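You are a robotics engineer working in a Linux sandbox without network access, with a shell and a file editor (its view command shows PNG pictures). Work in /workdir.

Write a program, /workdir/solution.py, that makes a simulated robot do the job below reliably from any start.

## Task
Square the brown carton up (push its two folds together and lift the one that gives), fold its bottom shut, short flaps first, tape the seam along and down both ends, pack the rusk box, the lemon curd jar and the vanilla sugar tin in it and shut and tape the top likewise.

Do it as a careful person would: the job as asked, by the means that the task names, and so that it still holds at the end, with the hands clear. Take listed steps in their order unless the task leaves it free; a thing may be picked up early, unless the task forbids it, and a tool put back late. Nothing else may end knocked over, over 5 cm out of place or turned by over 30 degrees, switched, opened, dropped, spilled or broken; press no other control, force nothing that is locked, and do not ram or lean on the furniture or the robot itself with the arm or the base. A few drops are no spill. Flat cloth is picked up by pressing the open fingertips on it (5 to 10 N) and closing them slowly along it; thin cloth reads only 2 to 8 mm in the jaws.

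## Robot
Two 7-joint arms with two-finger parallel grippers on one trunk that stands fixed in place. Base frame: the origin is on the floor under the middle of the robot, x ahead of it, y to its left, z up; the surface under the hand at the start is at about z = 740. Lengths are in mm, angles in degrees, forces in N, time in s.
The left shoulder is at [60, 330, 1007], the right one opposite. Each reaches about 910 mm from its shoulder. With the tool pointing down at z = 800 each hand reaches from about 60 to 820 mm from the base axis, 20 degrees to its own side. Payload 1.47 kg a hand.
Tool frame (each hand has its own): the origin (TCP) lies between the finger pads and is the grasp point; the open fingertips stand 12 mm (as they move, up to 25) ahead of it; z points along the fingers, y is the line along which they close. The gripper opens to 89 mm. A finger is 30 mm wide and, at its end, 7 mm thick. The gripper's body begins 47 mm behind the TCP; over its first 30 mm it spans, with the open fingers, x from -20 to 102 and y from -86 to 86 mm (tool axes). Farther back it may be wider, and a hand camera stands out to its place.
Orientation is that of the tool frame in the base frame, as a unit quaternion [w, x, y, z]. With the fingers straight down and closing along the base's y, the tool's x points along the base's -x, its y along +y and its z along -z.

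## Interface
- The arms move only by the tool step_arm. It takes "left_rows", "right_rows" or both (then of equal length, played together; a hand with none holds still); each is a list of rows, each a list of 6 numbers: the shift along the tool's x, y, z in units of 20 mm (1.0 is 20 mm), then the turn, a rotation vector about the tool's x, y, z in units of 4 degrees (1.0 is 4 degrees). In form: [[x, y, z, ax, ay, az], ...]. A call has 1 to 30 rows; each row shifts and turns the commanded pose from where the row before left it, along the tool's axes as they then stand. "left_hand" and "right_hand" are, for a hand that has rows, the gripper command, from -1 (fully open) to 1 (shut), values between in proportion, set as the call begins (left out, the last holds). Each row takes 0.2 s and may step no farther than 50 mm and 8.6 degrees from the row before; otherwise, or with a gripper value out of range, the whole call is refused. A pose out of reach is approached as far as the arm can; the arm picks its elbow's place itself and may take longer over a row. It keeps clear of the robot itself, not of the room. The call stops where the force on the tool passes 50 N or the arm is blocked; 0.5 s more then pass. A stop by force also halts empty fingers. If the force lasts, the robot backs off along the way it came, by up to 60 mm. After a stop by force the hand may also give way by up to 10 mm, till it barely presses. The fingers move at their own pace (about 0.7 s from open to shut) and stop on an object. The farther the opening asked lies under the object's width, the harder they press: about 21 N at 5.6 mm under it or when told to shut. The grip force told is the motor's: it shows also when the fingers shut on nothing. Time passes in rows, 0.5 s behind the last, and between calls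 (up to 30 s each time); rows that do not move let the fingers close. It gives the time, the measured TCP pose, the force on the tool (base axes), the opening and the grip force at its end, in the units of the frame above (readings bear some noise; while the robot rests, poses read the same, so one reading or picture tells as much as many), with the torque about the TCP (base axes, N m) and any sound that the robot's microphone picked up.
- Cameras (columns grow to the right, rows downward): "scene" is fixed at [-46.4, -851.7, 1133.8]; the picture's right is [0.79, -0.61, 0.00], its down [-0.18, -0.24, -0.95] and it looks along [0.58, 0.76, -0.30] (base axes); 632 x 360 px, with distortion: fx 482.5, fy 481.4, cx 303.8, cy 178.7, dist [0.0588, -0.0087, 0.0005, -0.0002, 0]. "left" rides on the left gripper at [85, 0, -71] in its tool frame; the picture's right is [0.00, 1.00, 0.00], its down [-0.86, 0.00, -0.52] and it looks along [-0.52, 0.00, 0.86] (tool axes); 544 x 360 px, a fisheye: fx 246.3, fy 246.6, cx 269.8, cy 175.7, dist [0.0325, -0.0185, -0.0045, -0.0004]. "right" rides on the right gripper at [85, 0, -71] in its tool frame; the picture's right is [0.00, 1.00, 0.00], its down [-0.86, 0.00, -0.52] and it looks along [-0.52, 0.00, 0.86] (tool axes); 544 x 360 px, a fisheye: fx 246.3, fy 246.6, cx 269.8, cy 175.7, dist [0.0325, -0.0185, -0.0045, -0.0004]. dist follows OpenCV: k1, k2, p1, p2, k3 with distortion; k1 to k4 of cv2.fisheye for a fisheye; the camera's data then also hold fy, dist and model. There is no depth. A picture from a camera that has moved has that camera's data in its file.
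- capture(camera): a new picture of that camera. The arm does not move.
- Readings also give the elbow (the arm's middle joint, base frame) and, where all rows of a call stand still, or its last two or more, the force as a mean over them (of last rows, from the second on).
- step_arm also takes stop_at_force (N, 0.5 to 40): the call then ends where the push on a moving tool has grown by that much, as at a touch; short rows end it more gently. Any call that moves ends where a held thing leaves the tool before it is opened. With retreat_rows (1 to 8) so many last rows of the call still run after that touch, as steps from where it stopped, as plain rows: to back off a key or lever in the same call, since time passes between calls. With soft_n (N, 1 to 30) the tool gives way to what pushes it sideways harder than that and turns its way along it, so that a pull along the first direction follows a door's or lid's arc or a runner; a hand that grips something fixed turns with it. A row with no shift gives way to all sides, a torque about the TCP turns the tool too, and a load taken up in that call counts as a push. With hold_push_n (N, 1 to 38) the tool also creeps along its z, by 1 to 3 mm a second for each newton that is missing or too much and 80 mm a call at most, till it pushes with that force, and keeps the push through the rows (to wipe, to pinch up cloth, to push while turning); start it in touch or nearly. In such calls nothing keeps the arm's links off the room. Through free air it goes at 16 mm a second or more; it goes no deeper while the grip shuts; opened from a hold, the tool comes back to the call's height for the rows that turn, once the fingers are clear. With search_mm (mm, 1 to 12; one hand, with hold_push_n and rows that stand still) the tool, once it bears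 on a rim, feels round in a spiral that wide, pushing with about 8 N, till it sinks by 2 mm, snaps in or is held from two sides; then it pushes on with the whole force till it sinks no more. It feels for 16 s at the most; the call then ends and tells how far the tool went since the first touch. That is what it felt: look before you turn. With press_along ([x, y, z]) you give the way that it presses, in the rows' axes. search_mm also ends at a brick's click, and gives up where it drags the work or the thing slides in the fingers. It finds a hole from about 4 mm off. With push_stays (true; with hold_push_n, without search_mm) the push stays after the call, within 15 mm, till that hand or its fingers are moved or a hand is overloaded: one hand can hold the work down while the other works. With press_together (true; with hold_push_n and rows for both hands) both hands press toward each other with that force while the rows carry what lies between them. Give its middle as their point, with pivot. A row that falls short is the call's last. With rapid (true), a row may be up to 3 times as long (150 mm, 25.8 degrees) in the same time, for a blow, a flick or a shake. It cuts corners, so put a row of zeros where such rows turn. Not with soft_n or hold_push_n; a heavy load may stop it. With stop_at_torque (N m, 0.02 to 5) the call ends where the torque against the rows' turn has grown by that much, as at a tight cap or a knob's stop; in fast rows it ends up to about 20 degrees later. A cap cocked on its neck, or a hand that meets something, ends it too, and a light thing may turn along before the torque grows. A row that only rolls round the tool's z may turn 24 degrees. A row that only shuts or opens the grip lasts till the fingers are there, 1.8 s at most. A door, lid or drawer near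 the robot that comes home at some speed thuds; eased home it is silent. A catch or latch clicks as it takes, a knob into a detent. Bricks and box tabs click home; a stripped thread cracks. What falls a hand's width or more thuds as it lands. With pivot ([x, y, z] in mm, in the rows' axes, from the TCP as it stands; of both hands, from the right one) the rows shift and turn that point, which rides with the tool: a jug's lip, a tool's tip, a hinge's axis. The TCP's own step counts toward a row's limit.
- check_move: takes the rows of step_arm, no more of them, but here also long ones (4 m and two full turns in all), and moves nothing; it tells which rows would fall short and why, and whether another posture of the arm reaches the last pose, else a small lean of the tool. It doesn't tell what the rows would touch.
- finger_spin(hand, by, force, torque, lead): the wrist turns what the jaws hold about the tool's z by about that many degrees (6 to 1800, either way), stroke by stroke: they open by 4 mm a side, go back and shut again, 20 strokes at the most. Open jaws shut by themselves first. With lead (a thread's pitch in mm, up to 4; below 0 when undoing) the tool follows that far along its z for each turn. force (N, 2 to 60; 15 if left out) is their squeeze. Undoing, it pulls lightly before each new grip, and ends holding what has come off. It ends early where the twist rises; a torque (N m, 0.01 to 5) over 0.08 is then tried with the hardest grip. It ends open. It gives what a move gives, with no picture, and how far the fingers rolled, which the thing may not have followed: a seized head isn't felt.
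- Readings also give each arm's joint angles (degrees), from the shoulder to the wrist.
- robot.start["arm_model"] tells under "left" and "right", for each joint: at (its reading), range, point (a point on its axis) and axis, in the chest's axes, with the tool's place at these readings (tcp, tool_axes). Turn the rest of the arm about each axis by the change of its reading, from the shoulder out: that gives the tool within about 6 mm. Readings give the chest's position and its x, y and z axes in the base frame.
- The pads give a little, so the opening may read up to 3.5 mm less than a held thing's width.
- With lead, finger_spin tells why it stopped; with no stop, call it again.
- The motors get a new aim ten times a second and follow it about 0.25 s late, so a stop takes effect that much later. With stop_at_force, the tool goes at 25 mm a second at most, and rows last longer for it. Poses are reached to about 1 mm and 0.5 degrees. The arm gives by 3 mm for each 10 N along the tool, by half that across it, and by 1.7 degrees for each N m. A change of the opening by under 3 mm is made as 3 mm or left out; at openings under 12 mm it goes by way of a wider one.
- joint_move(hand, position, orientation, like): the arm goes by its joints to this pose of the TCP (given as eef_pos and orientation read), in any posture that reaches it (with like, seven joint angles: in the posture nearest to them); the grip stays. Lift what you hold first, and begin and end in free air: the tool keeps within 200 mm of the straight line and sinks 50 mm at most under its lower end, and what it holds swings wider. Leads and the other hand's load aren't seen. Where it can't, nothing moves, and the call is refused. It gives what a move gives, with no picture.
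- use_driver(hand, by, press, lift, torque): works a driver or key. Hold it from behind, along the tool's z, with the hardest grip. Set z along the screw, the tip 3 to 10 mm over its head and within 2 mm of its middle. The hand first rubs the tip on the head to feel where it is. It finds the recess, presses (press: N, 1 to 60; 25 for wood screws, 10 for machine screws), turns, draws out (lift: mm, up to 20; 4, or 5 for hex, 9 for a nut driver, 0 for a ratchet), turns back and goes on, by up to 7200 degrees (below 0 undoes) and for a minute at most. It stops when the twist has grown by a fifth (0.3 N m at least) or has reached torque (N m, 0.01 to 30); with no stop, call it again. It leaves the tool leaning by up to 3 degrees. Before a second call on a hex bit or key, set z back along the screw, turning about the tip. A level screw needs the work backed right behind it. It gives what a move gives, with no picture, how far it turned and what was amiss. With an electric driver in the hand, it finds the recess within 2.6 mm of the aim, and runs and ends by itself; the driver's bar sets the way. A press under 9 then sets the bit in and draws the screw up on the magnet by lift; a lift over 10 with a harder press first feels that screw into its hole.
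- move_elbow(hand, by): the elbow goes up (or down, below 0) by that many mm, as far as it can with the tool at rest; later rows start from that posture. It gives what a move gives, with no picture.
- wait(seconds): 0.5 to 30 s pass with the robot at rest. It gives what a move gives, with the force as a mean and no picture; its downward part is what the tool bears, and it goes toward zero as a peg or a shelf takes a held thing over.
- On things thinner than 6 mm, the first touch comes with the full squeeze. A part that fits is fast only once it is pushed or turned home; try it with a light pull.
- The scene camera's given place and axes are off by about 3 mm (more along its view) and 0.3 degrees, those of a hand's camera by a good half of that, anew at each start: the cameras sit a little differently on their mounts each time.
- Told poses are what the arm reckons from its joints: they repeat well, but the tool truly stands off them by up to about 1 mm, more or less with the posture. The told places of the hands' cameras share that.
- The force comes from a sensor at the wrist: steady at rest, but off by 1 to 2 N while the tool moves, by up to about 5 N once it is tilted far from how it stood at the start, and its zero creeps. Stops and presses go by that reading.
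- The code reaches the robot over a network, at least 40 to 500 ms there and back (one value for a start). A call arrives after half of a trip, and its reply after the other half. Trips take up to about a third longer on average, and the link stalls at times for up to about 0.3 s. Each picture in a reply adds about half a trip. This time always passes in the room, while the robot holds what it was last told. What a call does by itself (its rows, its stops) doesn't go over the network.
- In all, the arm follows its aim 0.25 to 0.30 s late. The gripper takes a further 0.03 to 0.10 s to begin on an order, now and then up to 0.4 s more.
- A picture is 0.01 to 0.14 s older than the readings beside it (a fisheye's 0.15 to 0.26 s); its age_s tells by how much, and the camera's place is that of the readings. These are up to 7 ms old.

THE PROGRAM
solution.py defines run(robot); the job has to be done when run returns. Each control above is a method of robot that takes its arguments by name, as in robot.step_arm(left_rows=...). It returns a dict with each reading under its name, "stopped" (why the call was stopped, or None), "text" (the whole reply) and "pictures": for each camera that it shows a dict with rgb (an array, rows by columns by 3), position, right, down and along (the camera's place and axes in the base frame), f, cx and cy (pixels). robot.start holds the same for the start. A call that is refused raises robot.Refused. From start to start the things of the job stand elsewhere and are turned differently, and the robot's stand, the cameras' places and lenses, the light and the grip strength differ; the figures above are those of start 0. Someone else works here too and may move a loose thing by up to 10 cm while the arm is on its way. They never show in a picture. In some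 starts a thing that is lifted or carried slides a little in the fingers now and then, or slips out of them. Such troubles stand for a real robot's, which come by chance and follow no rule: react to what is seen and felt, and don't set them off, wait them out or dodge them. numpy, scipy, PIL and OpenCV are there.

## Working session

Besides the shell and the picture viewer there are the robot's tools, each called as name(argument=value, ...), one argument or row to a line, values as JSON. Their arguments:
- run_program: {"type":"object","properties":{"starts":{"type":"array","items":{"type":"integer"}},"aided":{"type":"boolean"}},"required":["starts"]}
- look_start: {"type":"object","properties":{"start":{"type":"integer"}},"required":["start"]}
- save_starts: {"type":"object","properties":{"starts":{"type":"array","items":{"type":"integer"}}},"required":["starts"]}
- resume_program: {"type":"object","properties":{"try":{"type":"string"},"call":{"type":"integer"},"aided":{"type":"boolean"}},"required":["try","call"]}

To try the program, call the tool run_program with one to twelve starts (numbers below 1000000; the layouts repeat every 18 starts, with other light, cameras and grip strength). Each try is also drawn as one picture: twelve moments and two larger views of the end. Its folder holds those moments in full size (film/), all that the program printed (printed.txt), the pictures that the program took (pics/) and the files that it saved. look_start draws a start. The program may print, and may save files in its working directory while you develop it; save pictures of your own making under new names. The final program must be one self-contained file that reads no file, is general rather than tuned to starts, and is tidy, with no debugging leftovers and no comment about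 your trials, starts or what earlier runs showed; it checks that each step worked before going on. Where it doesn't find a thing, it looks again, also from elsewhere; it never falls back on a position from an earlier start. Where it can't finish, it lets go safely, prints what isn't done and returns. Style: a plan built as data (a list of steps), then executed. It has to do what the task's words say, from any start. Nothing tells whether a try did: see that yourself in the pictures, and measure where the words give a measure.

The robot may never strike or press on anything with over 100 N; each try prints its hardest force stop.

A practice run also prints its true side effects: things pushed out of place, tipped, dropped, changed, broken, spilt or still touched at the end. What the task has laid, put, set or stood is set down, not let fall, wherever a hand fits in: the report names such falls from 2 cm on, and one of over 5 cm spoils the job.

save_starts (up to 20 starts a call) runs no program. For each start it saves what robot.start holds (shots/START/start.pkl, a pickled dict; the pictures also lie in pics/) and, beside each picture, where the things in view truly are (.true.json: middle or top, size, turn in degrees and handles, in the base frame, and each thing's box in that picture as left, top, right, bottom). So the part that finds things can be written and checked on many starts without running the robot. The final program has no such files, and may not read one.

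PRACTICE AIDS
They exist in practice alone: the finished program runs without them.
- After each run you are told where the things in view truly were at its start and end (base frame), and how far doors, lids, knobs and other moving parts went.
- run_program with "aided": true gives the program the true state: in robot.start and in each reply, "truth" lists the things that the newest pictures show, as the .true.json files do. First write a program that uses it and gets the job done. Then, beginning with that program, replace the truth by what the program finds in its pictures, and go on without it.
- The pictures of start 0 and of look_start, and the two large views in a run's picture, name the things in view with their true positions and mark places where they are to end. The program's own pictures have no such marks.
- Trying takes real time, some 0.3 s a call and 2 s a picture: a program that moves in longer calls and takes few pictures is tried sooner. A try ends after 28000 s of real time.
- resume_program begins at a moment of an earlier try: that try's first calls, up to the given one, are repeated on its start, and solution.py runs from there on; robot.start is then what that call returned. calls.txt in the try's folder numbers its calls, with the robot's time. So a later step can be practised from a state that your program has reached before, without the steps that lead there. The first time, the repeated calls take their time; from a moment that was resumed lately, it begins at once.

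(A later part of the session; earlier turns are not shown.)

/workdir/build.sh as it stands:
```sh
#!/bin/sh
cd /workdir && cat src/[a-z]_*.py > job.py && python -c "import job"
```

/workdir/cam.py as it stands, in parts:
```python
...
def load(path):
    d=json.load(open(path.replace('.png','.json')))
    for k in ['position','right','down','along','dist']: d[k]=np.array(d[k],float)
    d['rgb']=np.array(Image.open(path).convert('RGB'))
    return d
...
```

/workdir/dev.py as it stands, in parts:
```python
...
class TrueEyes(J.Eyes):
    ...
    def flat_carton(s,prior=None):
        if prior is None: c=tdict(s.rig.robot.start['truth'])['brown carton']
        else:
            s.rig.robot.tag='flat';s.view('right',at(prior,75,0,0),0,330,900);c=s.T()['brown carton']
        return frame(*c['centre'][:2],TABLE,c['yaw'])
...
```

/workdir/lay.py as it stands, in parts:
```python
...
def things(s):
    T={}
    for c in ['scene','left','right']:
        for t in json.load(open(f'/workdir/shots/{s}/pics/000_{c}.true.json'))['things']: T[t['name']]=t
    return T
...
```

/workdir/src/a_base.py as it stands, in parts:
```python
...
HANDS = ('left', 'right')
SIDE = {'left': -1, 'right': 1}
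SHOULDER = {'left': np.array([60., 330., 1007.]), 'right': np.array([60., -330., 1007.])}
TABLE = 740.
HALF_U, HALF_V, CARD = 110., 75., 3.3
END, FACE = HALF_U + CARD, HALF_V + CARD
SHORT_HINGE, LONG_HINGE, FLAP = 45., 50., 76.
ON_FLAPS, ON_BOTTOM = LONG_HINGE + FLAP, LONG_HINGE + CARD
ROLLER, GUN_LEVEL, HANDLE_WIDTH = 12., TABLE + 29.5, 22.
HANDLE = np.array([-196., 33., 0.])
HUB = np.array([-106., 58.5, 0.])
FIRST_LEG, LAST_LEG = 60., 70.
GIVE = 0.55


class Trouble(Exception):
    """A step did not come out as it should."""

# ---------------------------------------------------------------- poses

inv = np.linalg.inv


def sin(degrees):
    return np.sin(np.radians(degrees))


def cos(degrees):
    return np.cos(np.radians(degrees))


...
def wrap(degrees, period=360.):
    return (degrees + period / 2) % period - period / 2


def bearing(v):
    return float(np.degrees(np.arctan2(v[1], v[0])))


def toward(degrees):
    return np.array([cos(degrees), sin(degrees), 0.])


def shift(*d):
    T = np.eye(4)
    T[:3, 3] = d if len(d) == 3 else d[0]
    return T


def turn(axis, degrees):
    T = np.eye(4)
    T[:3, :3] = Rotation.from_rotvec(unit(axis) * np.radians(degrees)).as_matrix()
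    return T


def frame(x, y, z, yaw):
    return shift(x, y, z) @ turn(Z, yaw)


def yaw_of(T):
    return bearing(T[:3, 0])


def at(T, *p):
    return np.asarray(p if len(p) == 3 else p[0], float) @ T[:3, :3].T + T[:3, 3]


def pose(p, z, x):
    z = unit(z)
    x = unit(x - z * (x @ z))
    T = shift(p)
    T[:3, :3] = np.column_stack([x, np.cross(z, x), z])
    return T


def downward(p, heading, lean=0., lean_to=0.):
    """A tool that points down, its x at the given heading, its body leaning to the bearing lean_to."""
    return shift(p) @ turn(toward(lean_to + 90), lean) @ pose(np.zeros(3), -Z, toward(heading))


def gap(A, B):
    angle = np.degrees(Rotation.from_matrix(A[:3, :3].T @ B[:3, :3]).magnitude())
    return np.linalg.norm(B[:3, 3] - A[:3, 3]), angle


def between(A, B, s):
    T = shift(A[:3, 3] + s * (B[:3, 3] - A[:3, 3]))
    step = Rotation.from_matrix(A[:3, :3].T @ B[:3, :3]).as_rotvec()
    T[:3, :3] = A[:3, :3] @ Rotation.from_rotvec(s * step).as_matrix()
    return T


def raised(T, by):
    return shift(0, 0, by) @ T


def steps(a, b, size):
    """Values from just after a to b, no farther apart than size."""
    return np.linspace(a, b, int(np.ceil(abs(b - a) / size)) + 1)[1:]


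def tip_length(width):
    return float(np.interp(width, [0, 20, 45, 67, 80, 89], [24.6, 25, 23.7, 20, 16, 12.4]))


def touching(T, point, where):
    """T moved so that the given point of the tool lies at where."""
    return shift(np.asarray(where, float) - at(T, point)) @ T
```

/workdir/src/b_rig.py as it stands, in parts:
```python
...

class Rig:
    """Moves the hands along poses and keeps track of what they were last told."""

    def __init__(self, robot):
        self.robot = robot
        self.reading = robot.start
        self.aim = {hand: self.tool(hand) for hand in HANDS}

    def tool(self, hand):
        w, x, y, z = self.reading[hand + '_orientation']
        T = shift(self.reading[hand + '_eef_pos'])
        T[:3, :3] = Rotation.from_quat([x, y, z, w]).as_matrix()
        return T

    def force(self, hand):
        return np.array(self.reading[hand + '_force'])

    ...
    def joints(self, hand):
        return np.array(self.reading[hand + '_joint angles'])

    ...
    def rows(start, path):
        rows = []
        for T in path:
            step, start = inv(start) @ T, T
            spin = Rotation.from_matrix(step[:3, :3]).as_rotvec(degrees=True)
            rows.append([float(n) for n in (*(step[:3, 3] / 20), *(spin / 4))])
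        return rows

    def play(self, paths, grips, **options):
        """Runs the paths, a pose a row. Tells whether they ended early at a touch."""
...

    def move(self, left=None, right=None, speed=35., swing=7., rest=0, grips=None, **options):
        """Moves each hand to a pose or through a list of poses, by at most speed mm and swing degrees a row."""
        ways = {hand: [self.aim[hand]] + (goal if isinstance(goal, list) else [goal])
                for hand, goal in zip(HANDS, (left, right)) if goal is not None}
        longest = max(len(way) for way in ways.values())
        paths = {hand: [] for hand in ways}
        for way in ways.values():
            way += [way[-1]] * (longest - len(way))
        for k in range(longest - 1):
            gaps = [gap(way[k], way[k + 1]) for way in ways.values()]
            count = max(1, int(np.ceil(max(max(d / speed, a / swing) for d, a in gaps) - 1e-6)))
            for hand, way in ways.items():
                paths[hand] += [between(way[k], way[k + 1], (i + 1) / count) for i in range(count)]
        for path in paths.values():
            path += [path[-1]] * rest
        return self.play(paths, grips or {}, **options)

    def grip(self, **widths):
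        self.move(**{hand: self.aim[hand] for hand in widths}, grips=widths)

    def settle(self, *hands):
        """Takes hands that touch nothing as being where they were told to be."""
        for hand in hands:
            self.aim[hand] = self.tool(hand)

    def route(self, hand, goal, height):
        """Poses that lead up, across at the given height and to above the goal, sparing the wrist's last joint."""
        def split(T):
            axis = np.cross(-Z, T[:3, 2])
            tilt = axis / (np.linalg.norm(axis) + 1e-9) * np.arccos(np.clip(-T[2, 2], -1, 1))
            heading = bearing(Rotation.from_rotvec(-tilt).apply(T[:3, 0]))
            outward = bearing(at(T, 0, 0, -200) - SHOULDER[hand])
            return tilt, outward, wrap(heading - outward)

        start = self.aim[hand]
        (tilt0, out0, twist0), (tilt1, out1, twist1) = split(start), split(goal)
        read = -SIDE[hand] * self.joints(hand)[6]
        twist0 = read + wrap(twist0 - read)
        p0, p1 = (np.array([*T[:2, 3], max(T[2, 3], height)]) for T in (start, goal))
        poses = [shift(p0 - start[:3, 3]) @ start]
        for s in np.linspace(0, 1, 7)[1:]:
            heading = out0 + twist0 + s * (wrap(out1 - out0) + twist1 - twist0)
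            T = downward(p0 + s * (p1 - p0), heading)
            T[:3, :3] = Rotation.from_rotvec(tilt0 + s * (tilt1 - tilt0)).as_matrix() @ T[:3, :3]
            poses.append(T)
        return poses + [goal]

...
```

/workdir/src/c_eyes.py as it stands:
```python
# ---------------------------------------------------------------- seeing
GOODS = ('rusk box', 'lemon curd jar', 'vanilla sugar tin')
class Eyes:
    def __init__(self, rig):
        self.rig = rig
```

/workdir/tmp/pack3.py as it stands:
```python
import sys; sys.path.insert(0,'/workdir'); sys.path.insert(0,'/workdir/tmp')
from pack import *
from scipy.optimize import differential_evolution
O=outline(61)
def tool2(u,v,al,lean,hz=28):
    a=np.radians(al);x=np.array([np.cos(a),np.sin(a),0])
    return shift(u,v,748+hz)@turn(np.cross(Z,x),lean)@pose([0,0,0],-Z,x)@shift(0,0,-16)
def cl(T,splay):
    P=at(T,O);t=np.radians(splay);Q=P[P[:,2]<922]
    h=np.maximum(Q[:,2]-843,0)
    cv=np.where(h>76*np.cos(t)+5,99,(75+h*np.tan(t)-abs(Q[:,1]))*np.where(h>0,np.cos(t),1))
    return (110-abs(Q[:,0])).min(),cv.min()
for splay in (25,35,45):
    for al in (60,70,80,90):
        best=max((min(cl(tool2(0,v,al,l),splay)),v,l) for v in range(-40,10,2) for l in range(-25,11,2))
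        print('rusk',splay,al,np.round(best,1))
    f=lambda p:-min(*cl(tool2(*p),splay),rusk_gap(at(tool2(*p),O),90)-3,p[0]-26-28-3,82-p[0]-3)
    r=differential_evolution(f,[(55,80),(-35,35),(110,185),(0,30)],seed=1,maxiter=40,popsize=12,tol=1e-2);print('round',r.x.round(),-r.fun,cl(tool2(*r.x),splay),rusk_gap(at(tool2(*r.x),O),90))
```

resume_program(
  try="035_start0",
  call=47,
  aided=true,
)

```text
start 0: the program ran to its end; ended at 173 s after 12 calls; force stops 1, the hardest at 56 N; side effects: none; picture: runs/036_start0/film.png
truly, at the start (base frame, mm): brown carton middle [399.0, -190.0, 742.0], turned -68.0 degrees; rusk box middle [342.0, 223.0, 770.0], turned 23.0 degrees; brown carton inside top [357.0, -207.0, 818.0], turned -68.0 degrees; lemon curd jar middle [363.0, 135.0, 772.0], turned 20.0 degrees; vanilla sugar tin middle [412.0, 57.0, 770.0], turned 20.0 degrees; brown carton back wall middle [455.0, -328.0, 751.0], turned to 178.0 degrees (shut 90.0, open 0.0); gift board middle [372.0, 138.0, 745.0], turned 20.0 degrees; brown carton back top flap middle [538.0, -295.0, 751.0], turned to 0.0 degrees (shut 90.0, open 0.0); brown carton back bottom flap middle [373.0, -362.0, 751.0], turned to 0.0 degrees (shut 90.0, open 0.0); brown carton right top flap middle [547.0, -329.0, 744.0], turned to -0.0 degrees (shut 90.0, open 0.0); brown carton right bottom flap middle [390.0, -393.0, 744.0], turned to -0.0 degrees (shut 90.0, open 0.0); carton leaflet middle [698.0, 23.0, 873.0], turned -90.0 degrees; brown carton left wall middle [385.0, -157.0, 748.0], turned to 2.0 degrees (shut 90.0, open 0.0); brown carton front top flap middle [481.0, -156.0, 742.0], turned to 0.0 degrees (shut 90.0, open 0.0); brown carton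 front bottom flap middle [316.0, -223.0, 742.0], turned to 0.0 degrees (shut 90.0, open 0.0); brown carton left top flap middle [464.0, -125.0, 748.0], turned to 0.0 degrees (shut 90.0, open 0.0)
truly, at the end (base frame, mm): brown carton middle [351.0, -159.0, 866.0], turned -98.0 degrees; rusk box middle [342.0, 223.0, 770.0], turned 23.0 degrees; brown carton inside top [427.0, -169.0, 911.0], turned -98.0 degrees; lemon curd jar middle [363.0, 135.0, 772.0], turned 20.0 degrees; vanilla sugar tin middle [412.0, 57.0, 770.0], turned 20.0 degrees; brown carton left bottom flap middle [437.0, -94.0, 926.0], turned to 70.7 degrees (shut 90.0, open 0.0); brown carton back bottom flap middle [503.0, -180.0, 955.0], turned to 0.0 degrees (shut 90.0, open 0.0); brown carton front bottom flap middle [351.0, -159.0, 955.0], turned to 0.0 degrees (shut 90.0, open 0.0); brown carton right bottom flap middle [417.0, -244.0, 923.0], turned to 74.5 degrees (shut 90.0, open 0.0); brown carton left wall middle [442.0, -58.0, 866.0], turned to 89.5 degrees (shut 90.0, open 0.0); brown carton back wall middle [503.0, -180.0, 866.0], turned to 90.5 degrees (shut 90.0, open 0.0); brown carton right wall middle [412.0, -280.0, 866.0], turned to 89.5 degrees (shut 90.0, open 0.0); brown carton front top flap middle [352.0, -159.0, 778.0], turned to 1.1 degrees (shut 90.0, open 0.0); brown carton back top flap middle [503.0, -180.0, 778.0], turned to 0.3 degrees (shut 90.0, open 0.0); brown carton right top flap middle [412.0, -280.0, 782.0], turned to -0.0 degrees (shut 90.0, open 0.0); carton leaflet middle [698.0, 23.0, 873.0], turned -90.0 degrees
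truly, parts that move: brown carton back wall turns from 90 (shut) to 0 (open) degrees: 178 at the start, 45 to 178 on the way, 90.5 at the end; brown carton back top flap turns from 90 (shut) to 0 (open) degrees: 0 at the start, 0 to 0.3 on the way, 0.3 at the end; brown carton back bottom flap turns from 90 (shut) to 0 (open) degrees: 0 at the start, 0 to 0 on the way, 0 at the end; brown carton right top flap turns from 90 (shut) to 0 (open) degrees: -0 at the start, -0 to -0 on the way, -0 at the end; brown carton right bottom flap turns from 90 (shut) to 0 (open) degrees: -0 at the start, -0 to 120.6 on the way, 74.5 at the end; brown carton left wall turns from 90 (shut) to 0 (open) degrees: 2 at the start, 2 to 135 on the way, 89.5 at the end; brown carton front top flap turns from 90 (shut) to 0 (open) degrees: 0 at the start, 0 to 1.2 on the way, 1.1 at the end; brown carton front bottom flap turns from 90 (shut) to 0 (open) degrees: 0 at the start, 0 to 0.1 on the way, 0 at the end
== step 5 (resume call 47) ('fold_short_flaps', 'bottom up', 150)
  #48 t145 step23 r:[ 410 -178 1116] F[ 0.1 -0.1 0.1] w45 q[ 53 -20 -23 111 -8 88 38] 
   TRUE bottom up [349.0, -163.0, 866.0] -97.0 90 bBf=0 btf=0 bw=90 fBf=0 ftf=1 lBf=0 ltf=0 lw=90 rBf=0
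   off prior [0.7 0.1 0. ] 0.0
  #50 t152 step30 l:[443 -26 986] F[-0.4 0. -0.3] w0 q[ 152 -9 -111 113 5 56 121] r:[ 406 -320 986] F[-0.6 -0.2 -0.5] w0 q[ 27 -30 -30 140 1 65 97] 
  #51 t159 step30 l:[ 433 -107 922] F[-1.3 -1.6 1.3] w0 q[ 170 -34 -113 105 -28 54 149] r:[ 417 -237 922] F[0.7 1.7 0.9] w0 q[ 32 -20 -22 145 5 50 104] 
  #52 t161 step9 l:[435 -93 972] F[-0.6 0.2 -0.3] w0 q[ 162 -30 -106 105 -22 57 145] r:[ 416 -250 972] F[-0.5 -0.1 -0.6] w0 q[ 32 -26 -25 141 4 59 104] 
  #53 t163 step5 l:[ 440 -49 1052] F[-0.6 -0.1 -0.3] w0 q[146 -24 -93 101 -15 67 138] r:[ 410 -296 1052] F[-0.5 0.2 -0.5] w0 q[ 30 -30 -27 130 2 74 102] 
== step 6 (resume call 53) ('fold_long_flaps', 'bottom short')
  #54 t166 step14 r:[ 408 -181 1115] F[-0.1 -0.1 0.2] w0 q[ 54 -21 -25 111 -8 88 38] 
   TRUE bottom short [351.0, -159.0, 866.0] -98.0 90 bBf=0 btf=0 bw=90 fBf=0 ftf=1 lBf=71 ltf=0 lw=90 rBf=74 rw=90
   off prior [-2.9  1.5  0. ] -1.0
   ! hands 0 at row 16/39 
  #56 t172 step30 l:[ 436 -61 1028] F[-0.4 -0.5 -2.8] w0 q[155 -51 -81 99 -48 81 12] r:[ 429 -185 1055] F[ 0.6 0. -1.5] w88 q[ 53 -16 -29 116 -4 80 32] stopped in row 24 (left hand): the force on the tool passed its limit at 56 N (the reading
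TROUBLE stopped in row 24 (left hand): the force on the tool passed its limit at 56 N (the readings are from after the stop) (hand on the other arm); the commanded pose is now the measured one
   TRUE [351.0, -159.0, 866.0] -98.0 90 bBf=0 btf=0 bw=90 fBf=0 ftf=1 lBf=71 ltf=0 lw=90 rBf=74 rtf=-0 rw=90
   TRUE [351.0, -159.0, 866.0] -98.0 90 bBf=0 btf=0 bw=90 fBf=0 ftf=1 lBf=71 lw=90 rBf=74 rtf=-0 rw=90
   TRUE [351.0, -159.0, 866.0] -98.0 90 bBf=0 btf=0 bw=90 fBf=0 ftf=1 lBf=71 lw=90 rBf=74 rtf=-0 rw=90
```

```bash
cd /workdir; python tmp/pack3.py; cat lay.py; python - <<'E'
import sys; sys.path.insert(0,'/workdir')
from lay import *
import numpy as np
for s in range(18):
    T=things(s)
    f=lambda k:(T[k]['centre'][0],T[k]['centre'][1],T[k]['yaw']) if k in T else None
    print(s,*[str(tuple(int(x) for x in f(k))) if f(k) else '-' for k in ('brown carton','rusk box','lemon curd jar','vanilla sugar tin','gift board','red tape gun','carton leaflet')],[k for k in T if 'carton' not in k and k not in ('rusk box','lemon curd jar','vanilla sugar tin','gift board','red tape gun')])
E
```

```text
rusk 25 60 [  6.4   6.  -15. ]
rusk 25 70 [  3.4   6.  -15. ]
rusk 25 80 [  2.5   6.  -15. ]
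rusk 25 90 [  3.9   6.  -15. ]
round [ 71. -10. 147.  17.] 4.2249589977801065 (np.float64(5.097637147851017), np.float64(4.2249589977801065)) 7.2269556683886025
rusk 35 60 [  9.4   6.  -13. ]
rusk 35 70 [  6.6   0.  -11. ]
rusk 35 80 [  5.7   4.  -13. ]
rusk 35 90 [  7.   4. -13.]
round [ 71. -11. 147.  17.] 4.226032716740605 (np.float64(4.919787673933683), np.float64(4.226032716740605)) 7.548407634089122
rusk 45 60 [ 12.5   8.  -13. ]
rusk 45 70 [ 10.3   8.  -13. ]
rusk 45 80 [  9.7   8.  -13. ]
rusk 45 90 [ 10.5   8.  -13. ]
round [ 71. -11. 147.  17.] 4.228384977643032 (np.float64(5.109393393771882), np.float64(4.228384977643032)) 7.373362773069486
import json,pickle,numpy as np
from core import *
def things(s):
    T={}
    for c in ['scene','left','right']:
        for t in json.load(open(f'/workdir/shots/{s}/pics/000_{c}.true.json'))['things']: T[t['name']]=t
    return T
def fr(t,z=740): return shift(*t['centre'][:2],z)@turn(Z,t['yaw'])
0 (399, -190, -68) (342, 223, 23) (363, 135, 20) (412, 57, 20) (372, 138, 20) - (698, 23, -90) []
1 (369, -206, -98) (524, 103, -108) (444, 144, -111) (352, 157, -111) (440, 135, -111) (443, -549, 18) - []
2 (417, -209, -94) (420, 157, 4) (411, 67, 1) (433, -23, 1) (421, 67, 1) (440, -554, -3) (828, -35, -94) []
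3 (421, -54, -94) (457, 310, -50) (379, 264, -53) (319, 193, -53) (385, 256, -53) (416, -454, 15) (736, 146, -97) []
4 (508, -181, -66) (490, 55, 127) (571, 96, 124) (635, 163, 124) (565, 105, 124) - - []
5 (516, -166, -79) (466, 81, 164) (504, 163, 161) (515, 254, 161) (495, 166, 161) (439, -541, 8) (787, 82, -74) []
6 (435, -2, -81) (429, 245, 96) (519, 239, 93) (608, 263, 93) (519, 249, 93) - - []
7 (426, -72, -110) (342, 163, 156) (392, 238, 153) (415, 327, 153) (383, 243, 153) (424, -430, -1) (761, 160, -89) []
8 (498, -124, -121) (620, 194, -90) (531, 210, -93) (440, 195, -93) (530, 200, -93) (538, -469, 8) - []
9 (382, -175, -83) (475, 64, -84) (384, 70, -87) (296, 45, -87) (385, 60, -87) - - []
10 (459, -179, -95) (599, 102, -80) (508, 101, -83) (421, 70, -83) (510, 91, -83) - - []
11 (381, -183, -78) (307, 106, 75) (389, 68, 72) (481, 60, 72) (392, 78, 72) (421, -554, 19) (730, 53, -99) []
12 (423, -40, -98) (451, 213, -117) (378, 266, -120) (289, 293, -120) (373, 257, -120) (416, -403, -1) (782, 150, -109) []
13 (385, -80, -86) (323, 290, 15) (332, 200, 12) (371, 116, 12) (342, 202, 12) (398, -406, -1) (735, 90, -86) []
14 (452, -45, -66) (410, 215, 129) (488, 261, 126) (549, 330, 126) (482, 269, 126) - - []
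15 (413, -229, -99) (390, 33, 135) (464, 86, 132) (517, 161, 132) (457, 93, 132) (375, -606, 9) (761, -67, -89) []
16 (458, -285, -92) (511, -62, -149) (478, 22, -152) (418, 93, -152) (469, 18, -152) (464, -637, 12) - []
17 (361, -94, -92) (431, 275, 30) (464, 190, 27) (523, 119, 27) (473, 195, 27) (424, -493, -11) (776, 60, -99) []
```

```bash
cd /workdir; python - <<'E'
s=open('src/a_base.py').read()
s=s.replace('''

# ---------------------------------------------------------------- poses
''','''

def require(condition, complaint):
    if not condition:
        raise Trouble(complaint)


# ---------------------------------------------------------------- poses
''')
s=s.replace("GIVE = 0.55\n",'''
BOARD = TABLE + 10
GOODS = {'rusk box': (115., 52., 40.), 'lemon curd jar': (52., 52., 45.), 'vanilla sugar tin': (56., 56., 40.)}
''')
open('src/a_base.py','w').write(s)
s=open('src/b_rig.py').read()
a=s.index("    def route(self")
s=s[:a]+'''    def route(self, hand, goal, height, detour):
        """Poses that lead up, across at the given height and to the goal, sparing the wrist's last joint.

        The hand does its turning that far out to its own side."""
        def split(T):
            axis = np.cross(-Z, T[:3, 2])
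            tilt = axis / (np.linalg.norm(axis) + 1e-9) * np.arccos(np.clip(-T[2, 2], -1, 1))
            heading = bearing(Rotation.from_rotvec(-tilt).apply(T[:3, 0]))
            outward = bearing(at(T, 0, 0, -200) - SHOULDER[hand])
            return tilt, outward, wrap(heading - outward)

        start = self.aim[hand]
        (tilt0, out0, twist0), (tilt1, out1, twist1) = split(start), split(goal)
        read = -SIDE[hand] * self.joints(hand)[6]
        twist0 = read + wrap(twist0 - read)
        p0, p1 = (np.array([*T[:2, 3], max(T[2, 3], height)]) for T in (start, goal))
        poses = [shift(p0 - start[:3, 3]) @ start]
        for s in np.linspace(0, 1, 7)[0 if detour else 1:]:
            heading = out0 + twist0 + s * (wrap(out1 - out0) + twist1 - twist0)
            T = downward(p0 + s * (p1 - p0) - SIDE[hand] * detour * Y, heading)
            T[:3, :3] = Rotation.from_rotvec(tilt0 + s * (tilt1 - tilt0)).as_matrix() @ T[:3, :3]
            poses.append(T)
        return poses + [shift(p1 - goal[:3, 3]) @ goal] * bool(detour) + [goal]

    def room(self, paths):
        """The least distance between the two hands along the paths."""
        count = len(next(iter(paths.values())))
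        left, right = (np.array([at(T, HAND_BALLS[:, :3]) for T in paths.get(hand, [self.aim[hand]] * count)])
                       for hand in HANDS)
        return (np.linalg.norm(left[:, :, None] - right[:, None], axis=-1) - HAND_BALLS[:, 3] - HAND_BALLS[:, 3:]).min()

    def travel(self, height, left=None, right=None, grips=None, speed=45.):
        """Takes the hands through free air, each round the other."""
        goals = {hand: goal for hand, goal in zip(HANDS, (left, right)) if goal is not None}
        wanted = min(15, self.room({hand: [self.aim[hand], goal] for hand, goal in goals.items()}) - 8)
        for detour in (0, 60, 120, 180):
            paths = self.paths({hand: self.route(hand, goal, height, detour) for hand, goal in goals.items()}, speed, 8.4)
            if self.room(paths) > wanted:
                self.play(paths, grips or {})
                return self.settle(*goals)
        raise Trouble("the hands are in each other's way")


'''
a=s.index("    def move(self");b=s.index("    def grip(self")
s=s[:a]+'''    def paths(self, goals, speed, swing):
        """Rows that take the hands through their poses in step, by at most speed mm and swing degrees each."""
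        ways = {hand: [self.aim[hand]] + (goal if isinstance(goal, list) else [goal]) for hand, goal in goals.items()}
        longest = max(len(way) for way in ways.values())
        paths = {hand: [] for hand in ways}
        for way in ways.values():
            way += [way[-1]] * (longest - len(way))
        for k in range(longest - 1):
            gaps = [gap(way[k], way[k + 1]) for way in ways.values()]
            count = max(1, int(np.ceil(max(max(d / speed, a / swing) for d, a in gaps) - 1e-6)))
            for hand, way in ways.items():
                paths[hand] += [between(way[k], way[k + 1], (i + 1) / count) for i in range(count)]
        return paths

    def move(self, left=None, right=None, speed=35., swing=7., rest=0, grips=None, **options):
        """Moves each hand to a pose or through a list of poses, and lets it stand for rest rows."""
        paths = self.paths({hand: goal for hand, goal in zip(HANDS, (left, right)) if goal is not None}, speed, swing)
        return self.play({hand: path + path[-1:] * rest for hand, path in paths.items()}, grips or {}, **options)

'''+s[b:]
s=s.replace('''class Rig:''','''HAND_BALLS = np.array([[0, 0, 0, 30], [0, 45, -45, 40], [0, -45, -45, 40], [5, 0, -90, 55], [-45, 0, -100, 28],
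                       [90, 0, -82, 28], [0, 0, -150, 52], [0, 0, -210, 52], [0, 0, -275, 70]], float)


def strain(hand, T):
    """How far a pose lies beyond what the arm reaches with ease; below zero within that."""
    reach = at(T, 0, 0, -270) - SHOULDER[hand]
    twist = abs(wrap(yaw_of(T) - bearing(reach)))
    return max(np.linalg.norm(reach) - 690, 270 - np.linalg.norm(reach), 3 * (twist - 148))


class Rig:''')
open('src/b_rig.py','w').write(s)
open('src/c_eyes.py','w').write('''# ---------------------------------------------------------------- seeing
class Eyes:
    def __init__(self, rig):
        self.rig = rig


''')
E
cat > src/d_job.py <<'E'
# ---------------------------------------------------------------- the job

WORK_YAW = -97.
SHUT_TIP = np.array([[a * x, b * y, z] for x, y, z in ((15, 6, 24.6), (8, 12.5, 17))
                     for a in (1, -1) for b in (1, -1)])
CARRY_GRIP = pose(HANDLE, [sin(47), 0, -cos(47)], X)
DRAG_GRIP = pose(HANDLE, -Z, X)
SET_ROWS = 10

# where each good stands in the carton: u, v, the height of the floor, the tool's heading and its lean to that side
PLACES = {'rusk box': (0, 4, -LONG_HINGE, 90, -13), 'lemon curd jar': (71, -11, -SHORT_HINGE, 147, 17),
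          'vanilla sugar tin': (-71, -11, -SHORT_HINGE, 33, 17)}


def on_flap(tool, hinge, outward, angle, radius, off=0., inside=False):
    """The shut fingertips, turned like tool, on a flap that is folded in by angle; in the carton's frame."""
    along = Z * cos(angle) - outward * sin(angle)
    normal = (outward * cos(angle) + Z * sin(angle)) * (-1 if inside else 1)
    tip = np.array([0, 0, tip_length(0)])
    depth = -(((SHUT_TIP - tip) @ tool[:3, :3].T) @ normal).min()
    return touching(tool, tip, hinge + radius * along + normal * (depth + off + (0 if inside else CARD)))


class Job:
    def __init__(self, robot):
        self.rig = Rig(robot)
        self.eyes = Eyes(self.rig)
        self.flat = self.box = self.gun = self.gun_home = self.spot = self.in_hand = None
        self.goods = {}

    # ---- looking round

    def survey(self):
        self.flat = self.eyes.flat_carton()
        self.gun_home = self.gun = self.eyes.gun()
        self.goods = {name: self.eyes.good(name) for name in GOODS}
        x = float(np.clip(self.flat[0, 3] - 80, 425, 440))
        self.spot = np.array([x, self.clear_of_goods(x, WORK_YAW, END + 112, -150.)])
        self.withdraw('left')

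    def clear_of_goods(self, x, yaw, distance, most):
        """The y, at most the given one, of a carton's middle that has all goods that far off its left."""
        u = toward(yaw)
        return min([most] + [(T[:2, 3] @ u[:2] + distance - x * u[0]) / u[1] for T in self.goods.values()])

    def withdraw(self, *hands, height=1030.):
        self.rig.travel(height, **{hand: downward([400, 150 if hand == 'left' else -500, height], 0) for hand in hands})

    def find_box(self, state):
        rig = self.rig
        left = rig.aim['left']
        beside = at(inv(self.box), left[:3, 3])[0] + 260
        if beside > 0 and state != 'shut':
            rig.move(left=shift(-beside * self.box[:3, 0]) @ left)
        self.box = self.eyes.box(self.box, state)
        return self.box

    def feel(self, hand, place, direction, offset, wanted, free):
        """The offset along direction, a way in the carton's frame, at which the hand at place bears with that force."""
        direction = self.box[:3, :3] @ direction
        for _ in range(12):
            self.rig.move(**{hand: shift(offset * direction) @ place}, speed=3, rest=2)
            felt = -(self.rig.force(hand) - free) @ direction
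            if abs(felt - wanted) < 1.2:
                return offset
            offset += float(np.clip((wanted - felt) * 0.6, -3, 3))
        raise Trouble(f'the {hand} hand does not find the carton')

    # ---- the tape gun

    def drag_gun(self, *way):
        rig = self.rig
        self.gun = self.eyes.gun(self.gun)
        grip = self.gun @ DRAG_GRIP
        rig.travel(900, right=raised(grip, 60), grips={'right': 50})
        rig.move(right=grip, speed=15)
        rig.grip(right=0)
        require(abs(rig.width('right') - HANDLE_WIDTH) < 4, 'the fingers missed the handle of the tape gun')
        rig.move(right=[raised(T @ DRAG_GRIP, 1) for T in way], speed=15, swing=3)
        self.gun = way[-1]
        rig.grip(right=45)
        rig.move(right=raised(rig.aim['right'], 60))

    def parking(self):
        hub = at(self.gun_home, HUB)
        return frame(735, hub[1] - 25, GUN_LEVEL, 5) @ shift(-HUB)

    def park_gun(self):
        self.drag_gun(shift(10, -20, 0) @ self.gun, self.parking())

    def return_gun(self):
        self.drag_gun(shift(10, -20, 0) @ self.gun_home, self.gun_home)

    def pick_gun(self):
        rig = self.rig
        self.gun = self.eyes.gun(self.gun)
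        grip = self.gun @ CARRY_GRIP
        rig.travel(880, right=raised(grip, 14), grips={'right': 44})
        rig.move(right=raised(grip, -9), speed=2, stop_at_force=4)
        rig.grip(right=0)
        require(abs(rig.width('right') - HANDLE_WIDTH) < 4, 'the fingers missed the handle of the tape gun')
        self.in_hand = inv(self.gun) @ rig.tool('right')
        rig.move(right=raised(self.gun, 35) @ self.in_hand, speed=8)

    def put_gun_down(self):
        rig = self.rig
        self.gun = self.parking()
        rig.move(right=[self.gun_over(80), self.gun_over(45), raised(self.gun, 25) @ self.in_hand], speed=22, swing=5)
        rig.move(right=raised(self.gun, -1) @ self.in_hand, speed=5, rest=1)
        rig.grip(right=44)
        rig.move(right=raised(rig.aim['right'], 70))
        self.in_hand = None

    def gun_over(self, dip):
        """The hand that holds the gun nose down by dip, a little above where it lies."""
        return raised(self.gun, 40) @ shift(-1.7 * dip, 0, 0) @ turn(Y, dip) @ self.in_hand

    # ---- squaring up

    def slide_flat(self):
        rig = self.rig
        goal = frame(450, self.clear_of_goods(450, -90, HALF_U + 150, min(-130., self.flat[1, 3] - 15)), TABLE, -90)

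        def hands(carton, height):
            return {hand: carton @ pose([u, 0, height + tip_length(60)], -Z, -X)
                    for hand, u in (('left', -45), ('right', 205))}
        for _ in range(3):
            self.flat = self.eyes.flat_carton(self.flat)
            way, angle = gap(self.flat, goal)
            if way < 18 and angle < 6:
                return
            rig.travel(880, **hands(self.flat, 30), grips={'left': 60, 'right': 60})
            rig.move(**hands(self.flat, 2), speed=6, rest=1)
            aside = shift(0, -25, 0)
            stations = [hands(T, 2) for T in (aside @ self.flat, aside @ goal, goal)]
            rig.move(**{hand: [s[hand] for s in stations] for hand in HANDS}, speed=10, swing=2)
            rig.move(**hands(goal, 60), speed=15)
            rig.move(left=shift(0, 130, 60) @ rig.aim['left'])
            self.flat = goal
        raise Trouble('the flat carton does not slide to where there is room')

    def square_up(self):
        rig, C = self.rig, self.flat
        tip = tip_length(60)

        def stop(u, lean):
            return C @ shift(u, 0, 1 + 30 * sin(lean) + max(0, lean - 6) / 2) @ turn(Y, -lean) @ pose([-15, 0, tip], -Z, -X)

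        def lifter(u, z, overhang):
            return C @ shift(u, 0, z) @ turn(Y, -overhang) @ pose([15, 0, tip - 10], -Z, -X)

        def presser(u, z, lean):
            return C @ shift(u, 0, z) @ turn(Y, lean) @ pose([0, 0, tip], -Z, -X)

        def fold(angle):
            return HALF_U + 2 * HALF_V * cos(angle) + CARD * sin(angle), CARD + 2 + 2 * HALF_V * sin(angle)

        def backing(angle, push=0.):
            return stop(-HALF_U + push - CARD * sin(angle), np.interp(angle, [50, 82], [6, 18]))

        def opening(angle):
            share = np.interp(angle, [9, 16, 30], [1, 0.55, 0.12])
            u, z = fold(angle)
            return backing(angle, 20 * share), lifter(u - 12 * share, z, np.interp(angle, [10, 40], [12, 0]))

        def overfolding(angle, off=0.):
            push = np.interp(angle, [32, 60, 72, 82, 100, 130], [4, 1.5, 2, 6, 6, 3]) - off
            lean = np.interp(angle, [30, 62, 82, 100], [60, 50, 15, 0])
            way = np.interp(angle, [60, 82], [angle / 2, 90])
            return presser(HALF_U + 1.5 + 2 * HALF_V * cos(angle) - push * cos(way),
                           CARD + 2.5 + 2 * HALF_V * sin(angle) - push * sin(way), lean)

        def both(pairs, **how):
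            rig.move([pair[0] for pair in pairs], [pair[1] for pair in pairs], **how)

        rig.travel(860, stop(-118, 6), lifter(268, 11, 12), grips={'left': 60, 'right': 60}, speed=30)
        rig.move(stop(-HALF_U + 20, 6), lifter(260 - 12, 11, 12), speed=2, rest=1)
        both([opening(a) for a in steps(2, 16, 1.8)], speed=2)
        both([opening(a) for a in steps(16, 30, 3.5)], speed=8, rest=2)
        require(np.linalg.norm(rig.force('right')) < 15, 'the carton did not open')
        both([opening(a) for a in steps(30, 82, 6)], speed=10, rest=SET_ROWS)
        both([(backing(a, 2.5), lifter(*fold(a), 0)) for a in steps(82, 12, 5)], speed=10)
        rig.move(right=[lifter(285, 45, 0), overfolding(14, 25)])
        both([(backing(14, 2.5), overfolding(14))], speed=6)
        both([(backing(a, 2.5), overfolding(a)) for a in steps(14, 84, 4)], speed=8, rest=2)
        require(rig.force('right')[2] > 3, 'the fingers lost the fold of the carton')
        rig.move(left=[stop(-122, 18), raised(stop(-135, 18), 60), raised(stop(-260, 18), 200)], speed=25)
        rig.move(right=[overfolding(a) for a in steps(84, 132, 4)], speed=9)
        for peak in range(136, 152, 3):
            rig.move(right=overfolding(peak), speed=4, rest=2)
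            if rig.force('right')[2] > 9:
                break
        rig.move(right=[overfolding(a) for a in (*[peak] * SET_ROWS, *steps(peak, 92, 4))], speed=9)
        rig.move(right=raised(rig.aim['right'], 20), speed=3)
        self.box = C @ shift(0, 0, FACE)

    # ---- turning the carton over

    def roll(self, state, goal, contact, wrist):
        """Takes the carton between both hands and sets it down at goal, rolled a quarter turn away from the robot."""
        rig = self.rig
        start = self.find_box(state)
        corners = box_corners(state)

        def hands(carton, off):
            poses = {}
            for hand, side in SIDE.items():
                T = pose(np.zeros(3), [-side * cos(38), 0, -sin(38)], -side * Z)
                T = touching(T, [-side * 15, 0, tip_length(45)], [side * (END + off), 0, 0])
                poses[hand] = carton @ shift(0, *contact) @ turn(X, wrist) @ T
            return poses

        def squeeze(carton):
            return (rig.force('right') - rig.force('left')) @ carton[:3, 0] / 2

        def rolled(s):
            T = between(start, goal @ turn(X, -90), s)
            return raised(T, TABLE + 10 - at(T, corners)[:, 2].min())

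        rig.travel(start[2, 3] + corners[:, 2].max() + 60, **hands(start, 50), grips={'left': 45, 'right': 45})
        rig.move(**hands(start, 18), speed=12, rest=2)
        free, off = squeeze(start), -4.
        for _ in range(5):
            rig.move(**hands(start, off), speed=3, rest=2)
            missing = 8 - (squeeze(start) - free)
            if abs(missing) < 1.2:
                break
            off -= float(np.clip(missing * 0.7, -3, 3))
        require(abs(missing) < 3, 'the carton is not between the hands')
        path = [hands(rolled(s), off) for s in np.linspace(0, 1, 16)]
        rig.move(**{hand: [p[hand] for p in path] for hand in HANDS}, speed=16, swing=6, rest=2)
        held = squeeze(goal) - free > 3
        end = goal @ turn(X, -90)
        rig.move(**hands(raised(end, -0.5), off), speed=4, rest=1)
        rig.move(**hands(end, 50), speed=10)
        self.box = goal
        require(held, 'the carton slipped from between the hands')

    def stand_on_top_flaps(self):
        self.roll('tube', frame(*self.spot, TABLE + ON_FLAPS, WORK_YAW), (0, 38), 62)

    def lay_on_side(self):
        self.roll('taped bottom up', frame(470, self.spot[1] - 10, TABLE + FACE, -85), (-38, 0), 28)

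    def stand_on_bottom(self):
        self.roll('taped on side', frame(*self.spot, TABLE + ON_BOTTOM, WORK_YAW), (-24, 38), 62)

    # ---- flaps

    def fold_short_flaps(self, state, peak):
        rig = self.rig
        F = self.find_box(state)

        def tips(angles, off=0.):
            return {hand: [F @ on_flap(downward(np.zeros(3), 90 - 90 * side, np.interp(a, [110, 150], [15, 6]), 90 - 90 * side),
                                       np.array([side * HALF_U, 0, SHORT_HINGE]), side * X, a,
                                       np.interp(a, [110, 165], [52, 42]), off) for a in angles]
                    for hand, side in SIDE.items()}
        start = tips([0], 14)
        rig.travel(F[2, 3] + ON_FLAPS + 45, start['left'][0], start['right'][0], grips={'left': 0, 'right': 0})
        rig.move(**tips([0, *steps(0, peak, 8), *[peak] * SET_ROWS, *steps(peak, 55, 10)]), speed=9)
        rig.move(**{hand: shift(F[:3, :3] @ [side * 45, 0, 80]) @ rig.aim[hand] for hand, side in SIDE.items()}, speed=20)

    def fold_long_flaps(self, state):
        rig = self.rig
        F = self.find_box(state)
        clear = F[2, 3] + ON_FLAPS + 45

        def fork(height):
            T = downward(np.zeros(3), 90, 12, 90)
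            return F @ touching(T, [15, 0, tip_length(89)], [0, 48, SHORT_HINGE + height])

        def near(angle, bite=0.):
            T = downward(np.zeros(3), -90, np.interp(angle, [0, 55], [12, 25]), -90)
            hinge = np.array([-45, -HALF_V, LONG_HINGE])
            if angle > 65:
                return F @ on_flap(T, hinge, -Y, angle, np.interp(angle, [65, 90], [74, 55]))
            along, outer = Z * cos(angle) + Y * sin(angle), Z * sin(angle) - Y * cos(angle)
            bite *= np.interp(angle, [35, 62], [1, 0])
            return F @ touching(T, [0, 0, tip_length(0)], hinge + (FLAP - bite) * along + CARD * outer)

        def far(angle, off=0.):
            T = downward(np.zeros(3), 90, np.interp(angle, [0, 70], [12, 25]), 90)
            return F @ on_flap(T, np.array([45, HALF_V, LONG_HINGE]), Y, angle, np.interp(angle, [40, 90], [60, 55]), off)

        rig.travel(clear, near(0, -20), fork(50), grips={'left': 0, 'right': 89})
        free = rig.force('left')
        rig.move(near(0, -3), fork(-5), speed=6, rest=1)
        bite = self.feel('left', near(0), -Z, 2., 6, free)
        rig.move(left=[near(a, bite) for a in steps(0, 90, 5)] + [self.holder(-45, -42, -5)], speed=7, rest=2)
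        require((rig.force('left') - free)[2] > 5, 'the first long flap did not go down')
        rig.move(right=fork(40), speed=10)
        rig.travel(clear, right=far(0, 25), grips={'right': 0})
        rig.move(right=[far(a) for a in (0, *steps(0, 90, 8))] + [far(90, -3)], speed=9)
        rig.move(left=[self.holder(-45, -38, 0), self.holder(-45, -7, 0), self.holder(-45, -7, -6)], speed=6, rest=1)
        rig.move(right=shift(F[:3, :3] @ [30, 30, 70]) @ rig.aim['right'], speed=12)

    def holder(self, u, v, height, lean=25.):
        """The left hand with its fingertips' lower edge that high above the shut flaps."""
        T = downward(np.zeros(3), -90, lean, -90)
        return self.box @ touching(T, [15, 0, tip_length(0)], [u, v, ON_BOTTOM + height])

    def bend_long_flaps(self, state, angles, inside):
        """Pushes both long flaps at once from the first angle to the second, and lets them spring back to the third."""
        rig = self.rig
        F = self.find_box(state)
        first, peak, last = angles

        def tips(angles, off=0.):
            return {hand: [F @ on_flap(downward(np.zeros(3), 0, np.interp(a, [-40, 0], [0, 5] if inside else [60, 22]), 90 * side),
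                                       np.array([0, side * HALF_V, LONG_HINGE]), side * Y, a, 60, off, inside)
                           for a in angles] for hand, side in SIDE.items()}
        start = tips([first], 10 if inside else 20)
        rig.travel(F[2, 3] + ON_FLAPS + 45, start['left'][0], start['right'][0], grips={'left': 0, 'right': 0})
        rig.move(**tips([first, *steps(first, peak, 8), *[peak] * SET_ROWS, *steps(peak, last, 10)]), speed=9)
        rig.move(**{hand: raised(rig.aim[hand], 60) for hand in HANDS}, speed=20)

    # ---- taping

    def roller(self, u, height, tilt, v=0.):
        """The hand that holds the roller at u and that high above the shut flaps, the handle tilted ahead."""
        return self.box @ pose([u, v, ON_BOTTOM + height], Y, -Z * cos(tilt) - X * sin(tilt)) @ self.in_hand

    def lay_tape(self):
        rig = self.rig
        self.find_box('shut')
        rig.move(left=[self.holder(-45, -7, 0), self.holder(30, -7, 0), self.holder(30, -7, -6)], speed=8)
        self.pick_gun()
        wall, top = END + ROLLER, ROLLER
        rig.move(right=[self.gun_over(45), self.gun_over(80), self.roller(170, 40, 10, 65),
                        self.roller(-wall - 45, 40, 10, 65), self.roller(-wall - 40, 10, 5)], speed=24, swing=5)
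        rig.move(left=self.holder(30, -7, -6), right=self.roller(-wall - 14, -FIRST_LEG, 5), speed=12, rest=2)
        rig.settle('right')
        free = rig.force('right')

        start = -wall + self.feel('right', self.roller(-wall, -FIRST_LEG, 5), X, -2., 4.5, free)
        rig.move(right=[self.roller(start, -2, 5), self.roller(start + 2, 4, 7), self.roller(start + 6, 7, 10),
                        self.roller(start + 25, 7, 10)], speed=4)
        level = top - self.feel('right', self.roller(start + 25, top, 10), -Z, 5., 8, free)
        rig.move(left=[self.holder(30, -7, 2), self.holder(10, -66, 2, 32), self.holder(10, -66, -7, 32)], speed=10)
        rig.move(right=[self.roller(20, level, 25), self.roller(END - 10, level - 2, 52)], speed=7, swing=3)
        finish = wall - 5
        rig.move(right=[self.roller(END - 3, level - 2, 52), self.roller(finish - 3, 3, 52), self.roller(finish, -4, 52),
                        self.roller(finish, -12, 52)], speed=3)
        finish = wall - self.feel('right', self.roller(wall, -12, 52), -X, 5., 4.5, free)
        rig.move(right=self.roller(finish, -LAST_LEG, 52), speed=4, rest=2)
        self.finish = finish

    def cut(self, tilt):
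        self.rig.move(right=self.roller(self.finish, -LAST_LEG, tilt), swing=2, rest=2)

    def leave_tape(self):
        rig = self.rig
        wall = END + ROLLER
        rig.move(right=[self.roller(wall + 40, -LAST_LEG, 36), self.roller(wall + 60, 0, 20)], speed=8, swing=4, rest=2)
        rig.move(left=[self.holder(10, -66, 10, 32), self.holder(-150, -66, 110)], speed=20)

    # ---- packing

    def pack(self, name):
        rig = self.rig
        F = self.find_box('splayed')
        u, v, floor, heading, lean = PLACES[name]
        length, width, height = GOODS[name]
        place = F @ frame(u, v, floor, heading)
        grip = downward([4 if length > width else 0, 0, 28], 0, lean, 0) @ shift(0, 0, -16)

        def choose(hand):
            good = self.goods[name]
            others = [T for other, T in self.goods.items() if other != name and T[2, 3] == BOARD]
            yaws = yaw_of(good) + np.arange(0, 360, 180 if length > width else 15)

            def cost(T):
                fingers = at(T, [[0, 44, 0], [0, -44, 0]])
                room = min([50] + [np.linalg.norm(p - other[:3, 3]) for p in fingers for other in others])
                return (max(-40, strain(hand, T @ grip), strain(hand, raised(T @ grip, 150)), strain(hand, raised(place @ grip, 150)))
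                        + 2 * (50 - room) + max(0, at(T, 130, 0, 0)[0] - 600) / 3 + gap(T, place)[1] / 30)
            return min(((cost(T), hand, T) for T in (frame(*good[:3, 3], yaw) for yaw in yaws)), key=lambda option: option[0])

        _, hand, T = min(map(choose, HANDS), key=lambda option: option[0])
        clear = F[2, 3] + ON_FLAPS + 70
        self.withdraw('right' if hand == 'left' else 'left')
        for _ in range(4):
            rig.travel(clear, **{hand: raised(T @ grip, 75)}, grips={hand: width + 20})
            self.goods[name] = self.eyes.good(name, self.goods[name], hand)
            aimed, T = T, choose(hand)[2]
            clear = BOARD + 110
            if gap(aimed, T)[0] < 10:
                break
        rig.travel(clear, **{hand: raised(T @ grip, 35)})
        rig.move(**{hand: T @ grip}, speed=8)
        rig.grip(**{hand: width - 6})
        require(abs(rig.width(hand) - width) < 5, f'the fingers missed the {name}')
        rig.travel(F[2, 3] + ON_FLAPS + 65, **{hand: raised(place @ grip, 150)}, speed=25)
        rig.move(**{hand: raised(place @ grip, 12)}, speed=12)
        rig.move(**{hand: raised(place @ grip, -8)}, speed=2, stop_at_force=3)
        rig.grip(**{hand: width + 6})
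        rig.move(**{hand: raised(rig.aim[hand], 160)}, speed=15)
        self.goods[name] = place


def box_corners(state):
    low, high = {'tube': (-ON_FLAPS, ON_FLAPS), 'taped bottom up': (-ON_FLAPS, ON_BOTTOM),
                 'taped on side': (-ON_FLAPS, ON_BOTTOM)}[state]
    lying = state != 'taped bottom up'
    return np.array([[u, h, w] if lying else [u, w, h]
                     for u in (-END, END) for w in (-FACE, FACE) for h in (low, high)])
E
./build.sh; ls runs/00[2-7]*/printed.txt; python - <<'E'
import pickle
s=pickle.load(open('/workdir/shots/0/start.pkl','rb'));print(s.keys());print(s['arm_model']['left']['range'])
E
```

```text
runs/002_start0/printed.txt
runs/003_start0/printed.txt
runs/004_start0/printed.txt
runs/005_start0/printed.txt
runs/006_start0/printed.txt
runs/007_start0/printed.txt
dict_keys(['stopped', 'text', 'clock', 'left_eef_pos', 'left_orientation', 'left_force', 'left_ft_torque', 'left_width', 'left_finger_force', 'left_joint angles', 'left_elbow', 'right_eef_pos', 'right_orientation', 'right_force', 'right_ft_torque', 'right_width', 'right_finger_force', 'right_joint angles', 'right_elbow', 'chest position', 'chest axes', 'pictures', 'arm_model'])
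[[-175.0, 175.0], [-116.0, 118.0], [-175.0, 175.0], [-3.0, 181.0], [-175.0, 175.0], [-95.0, 178.0], [-175.0, 175.0]]
```

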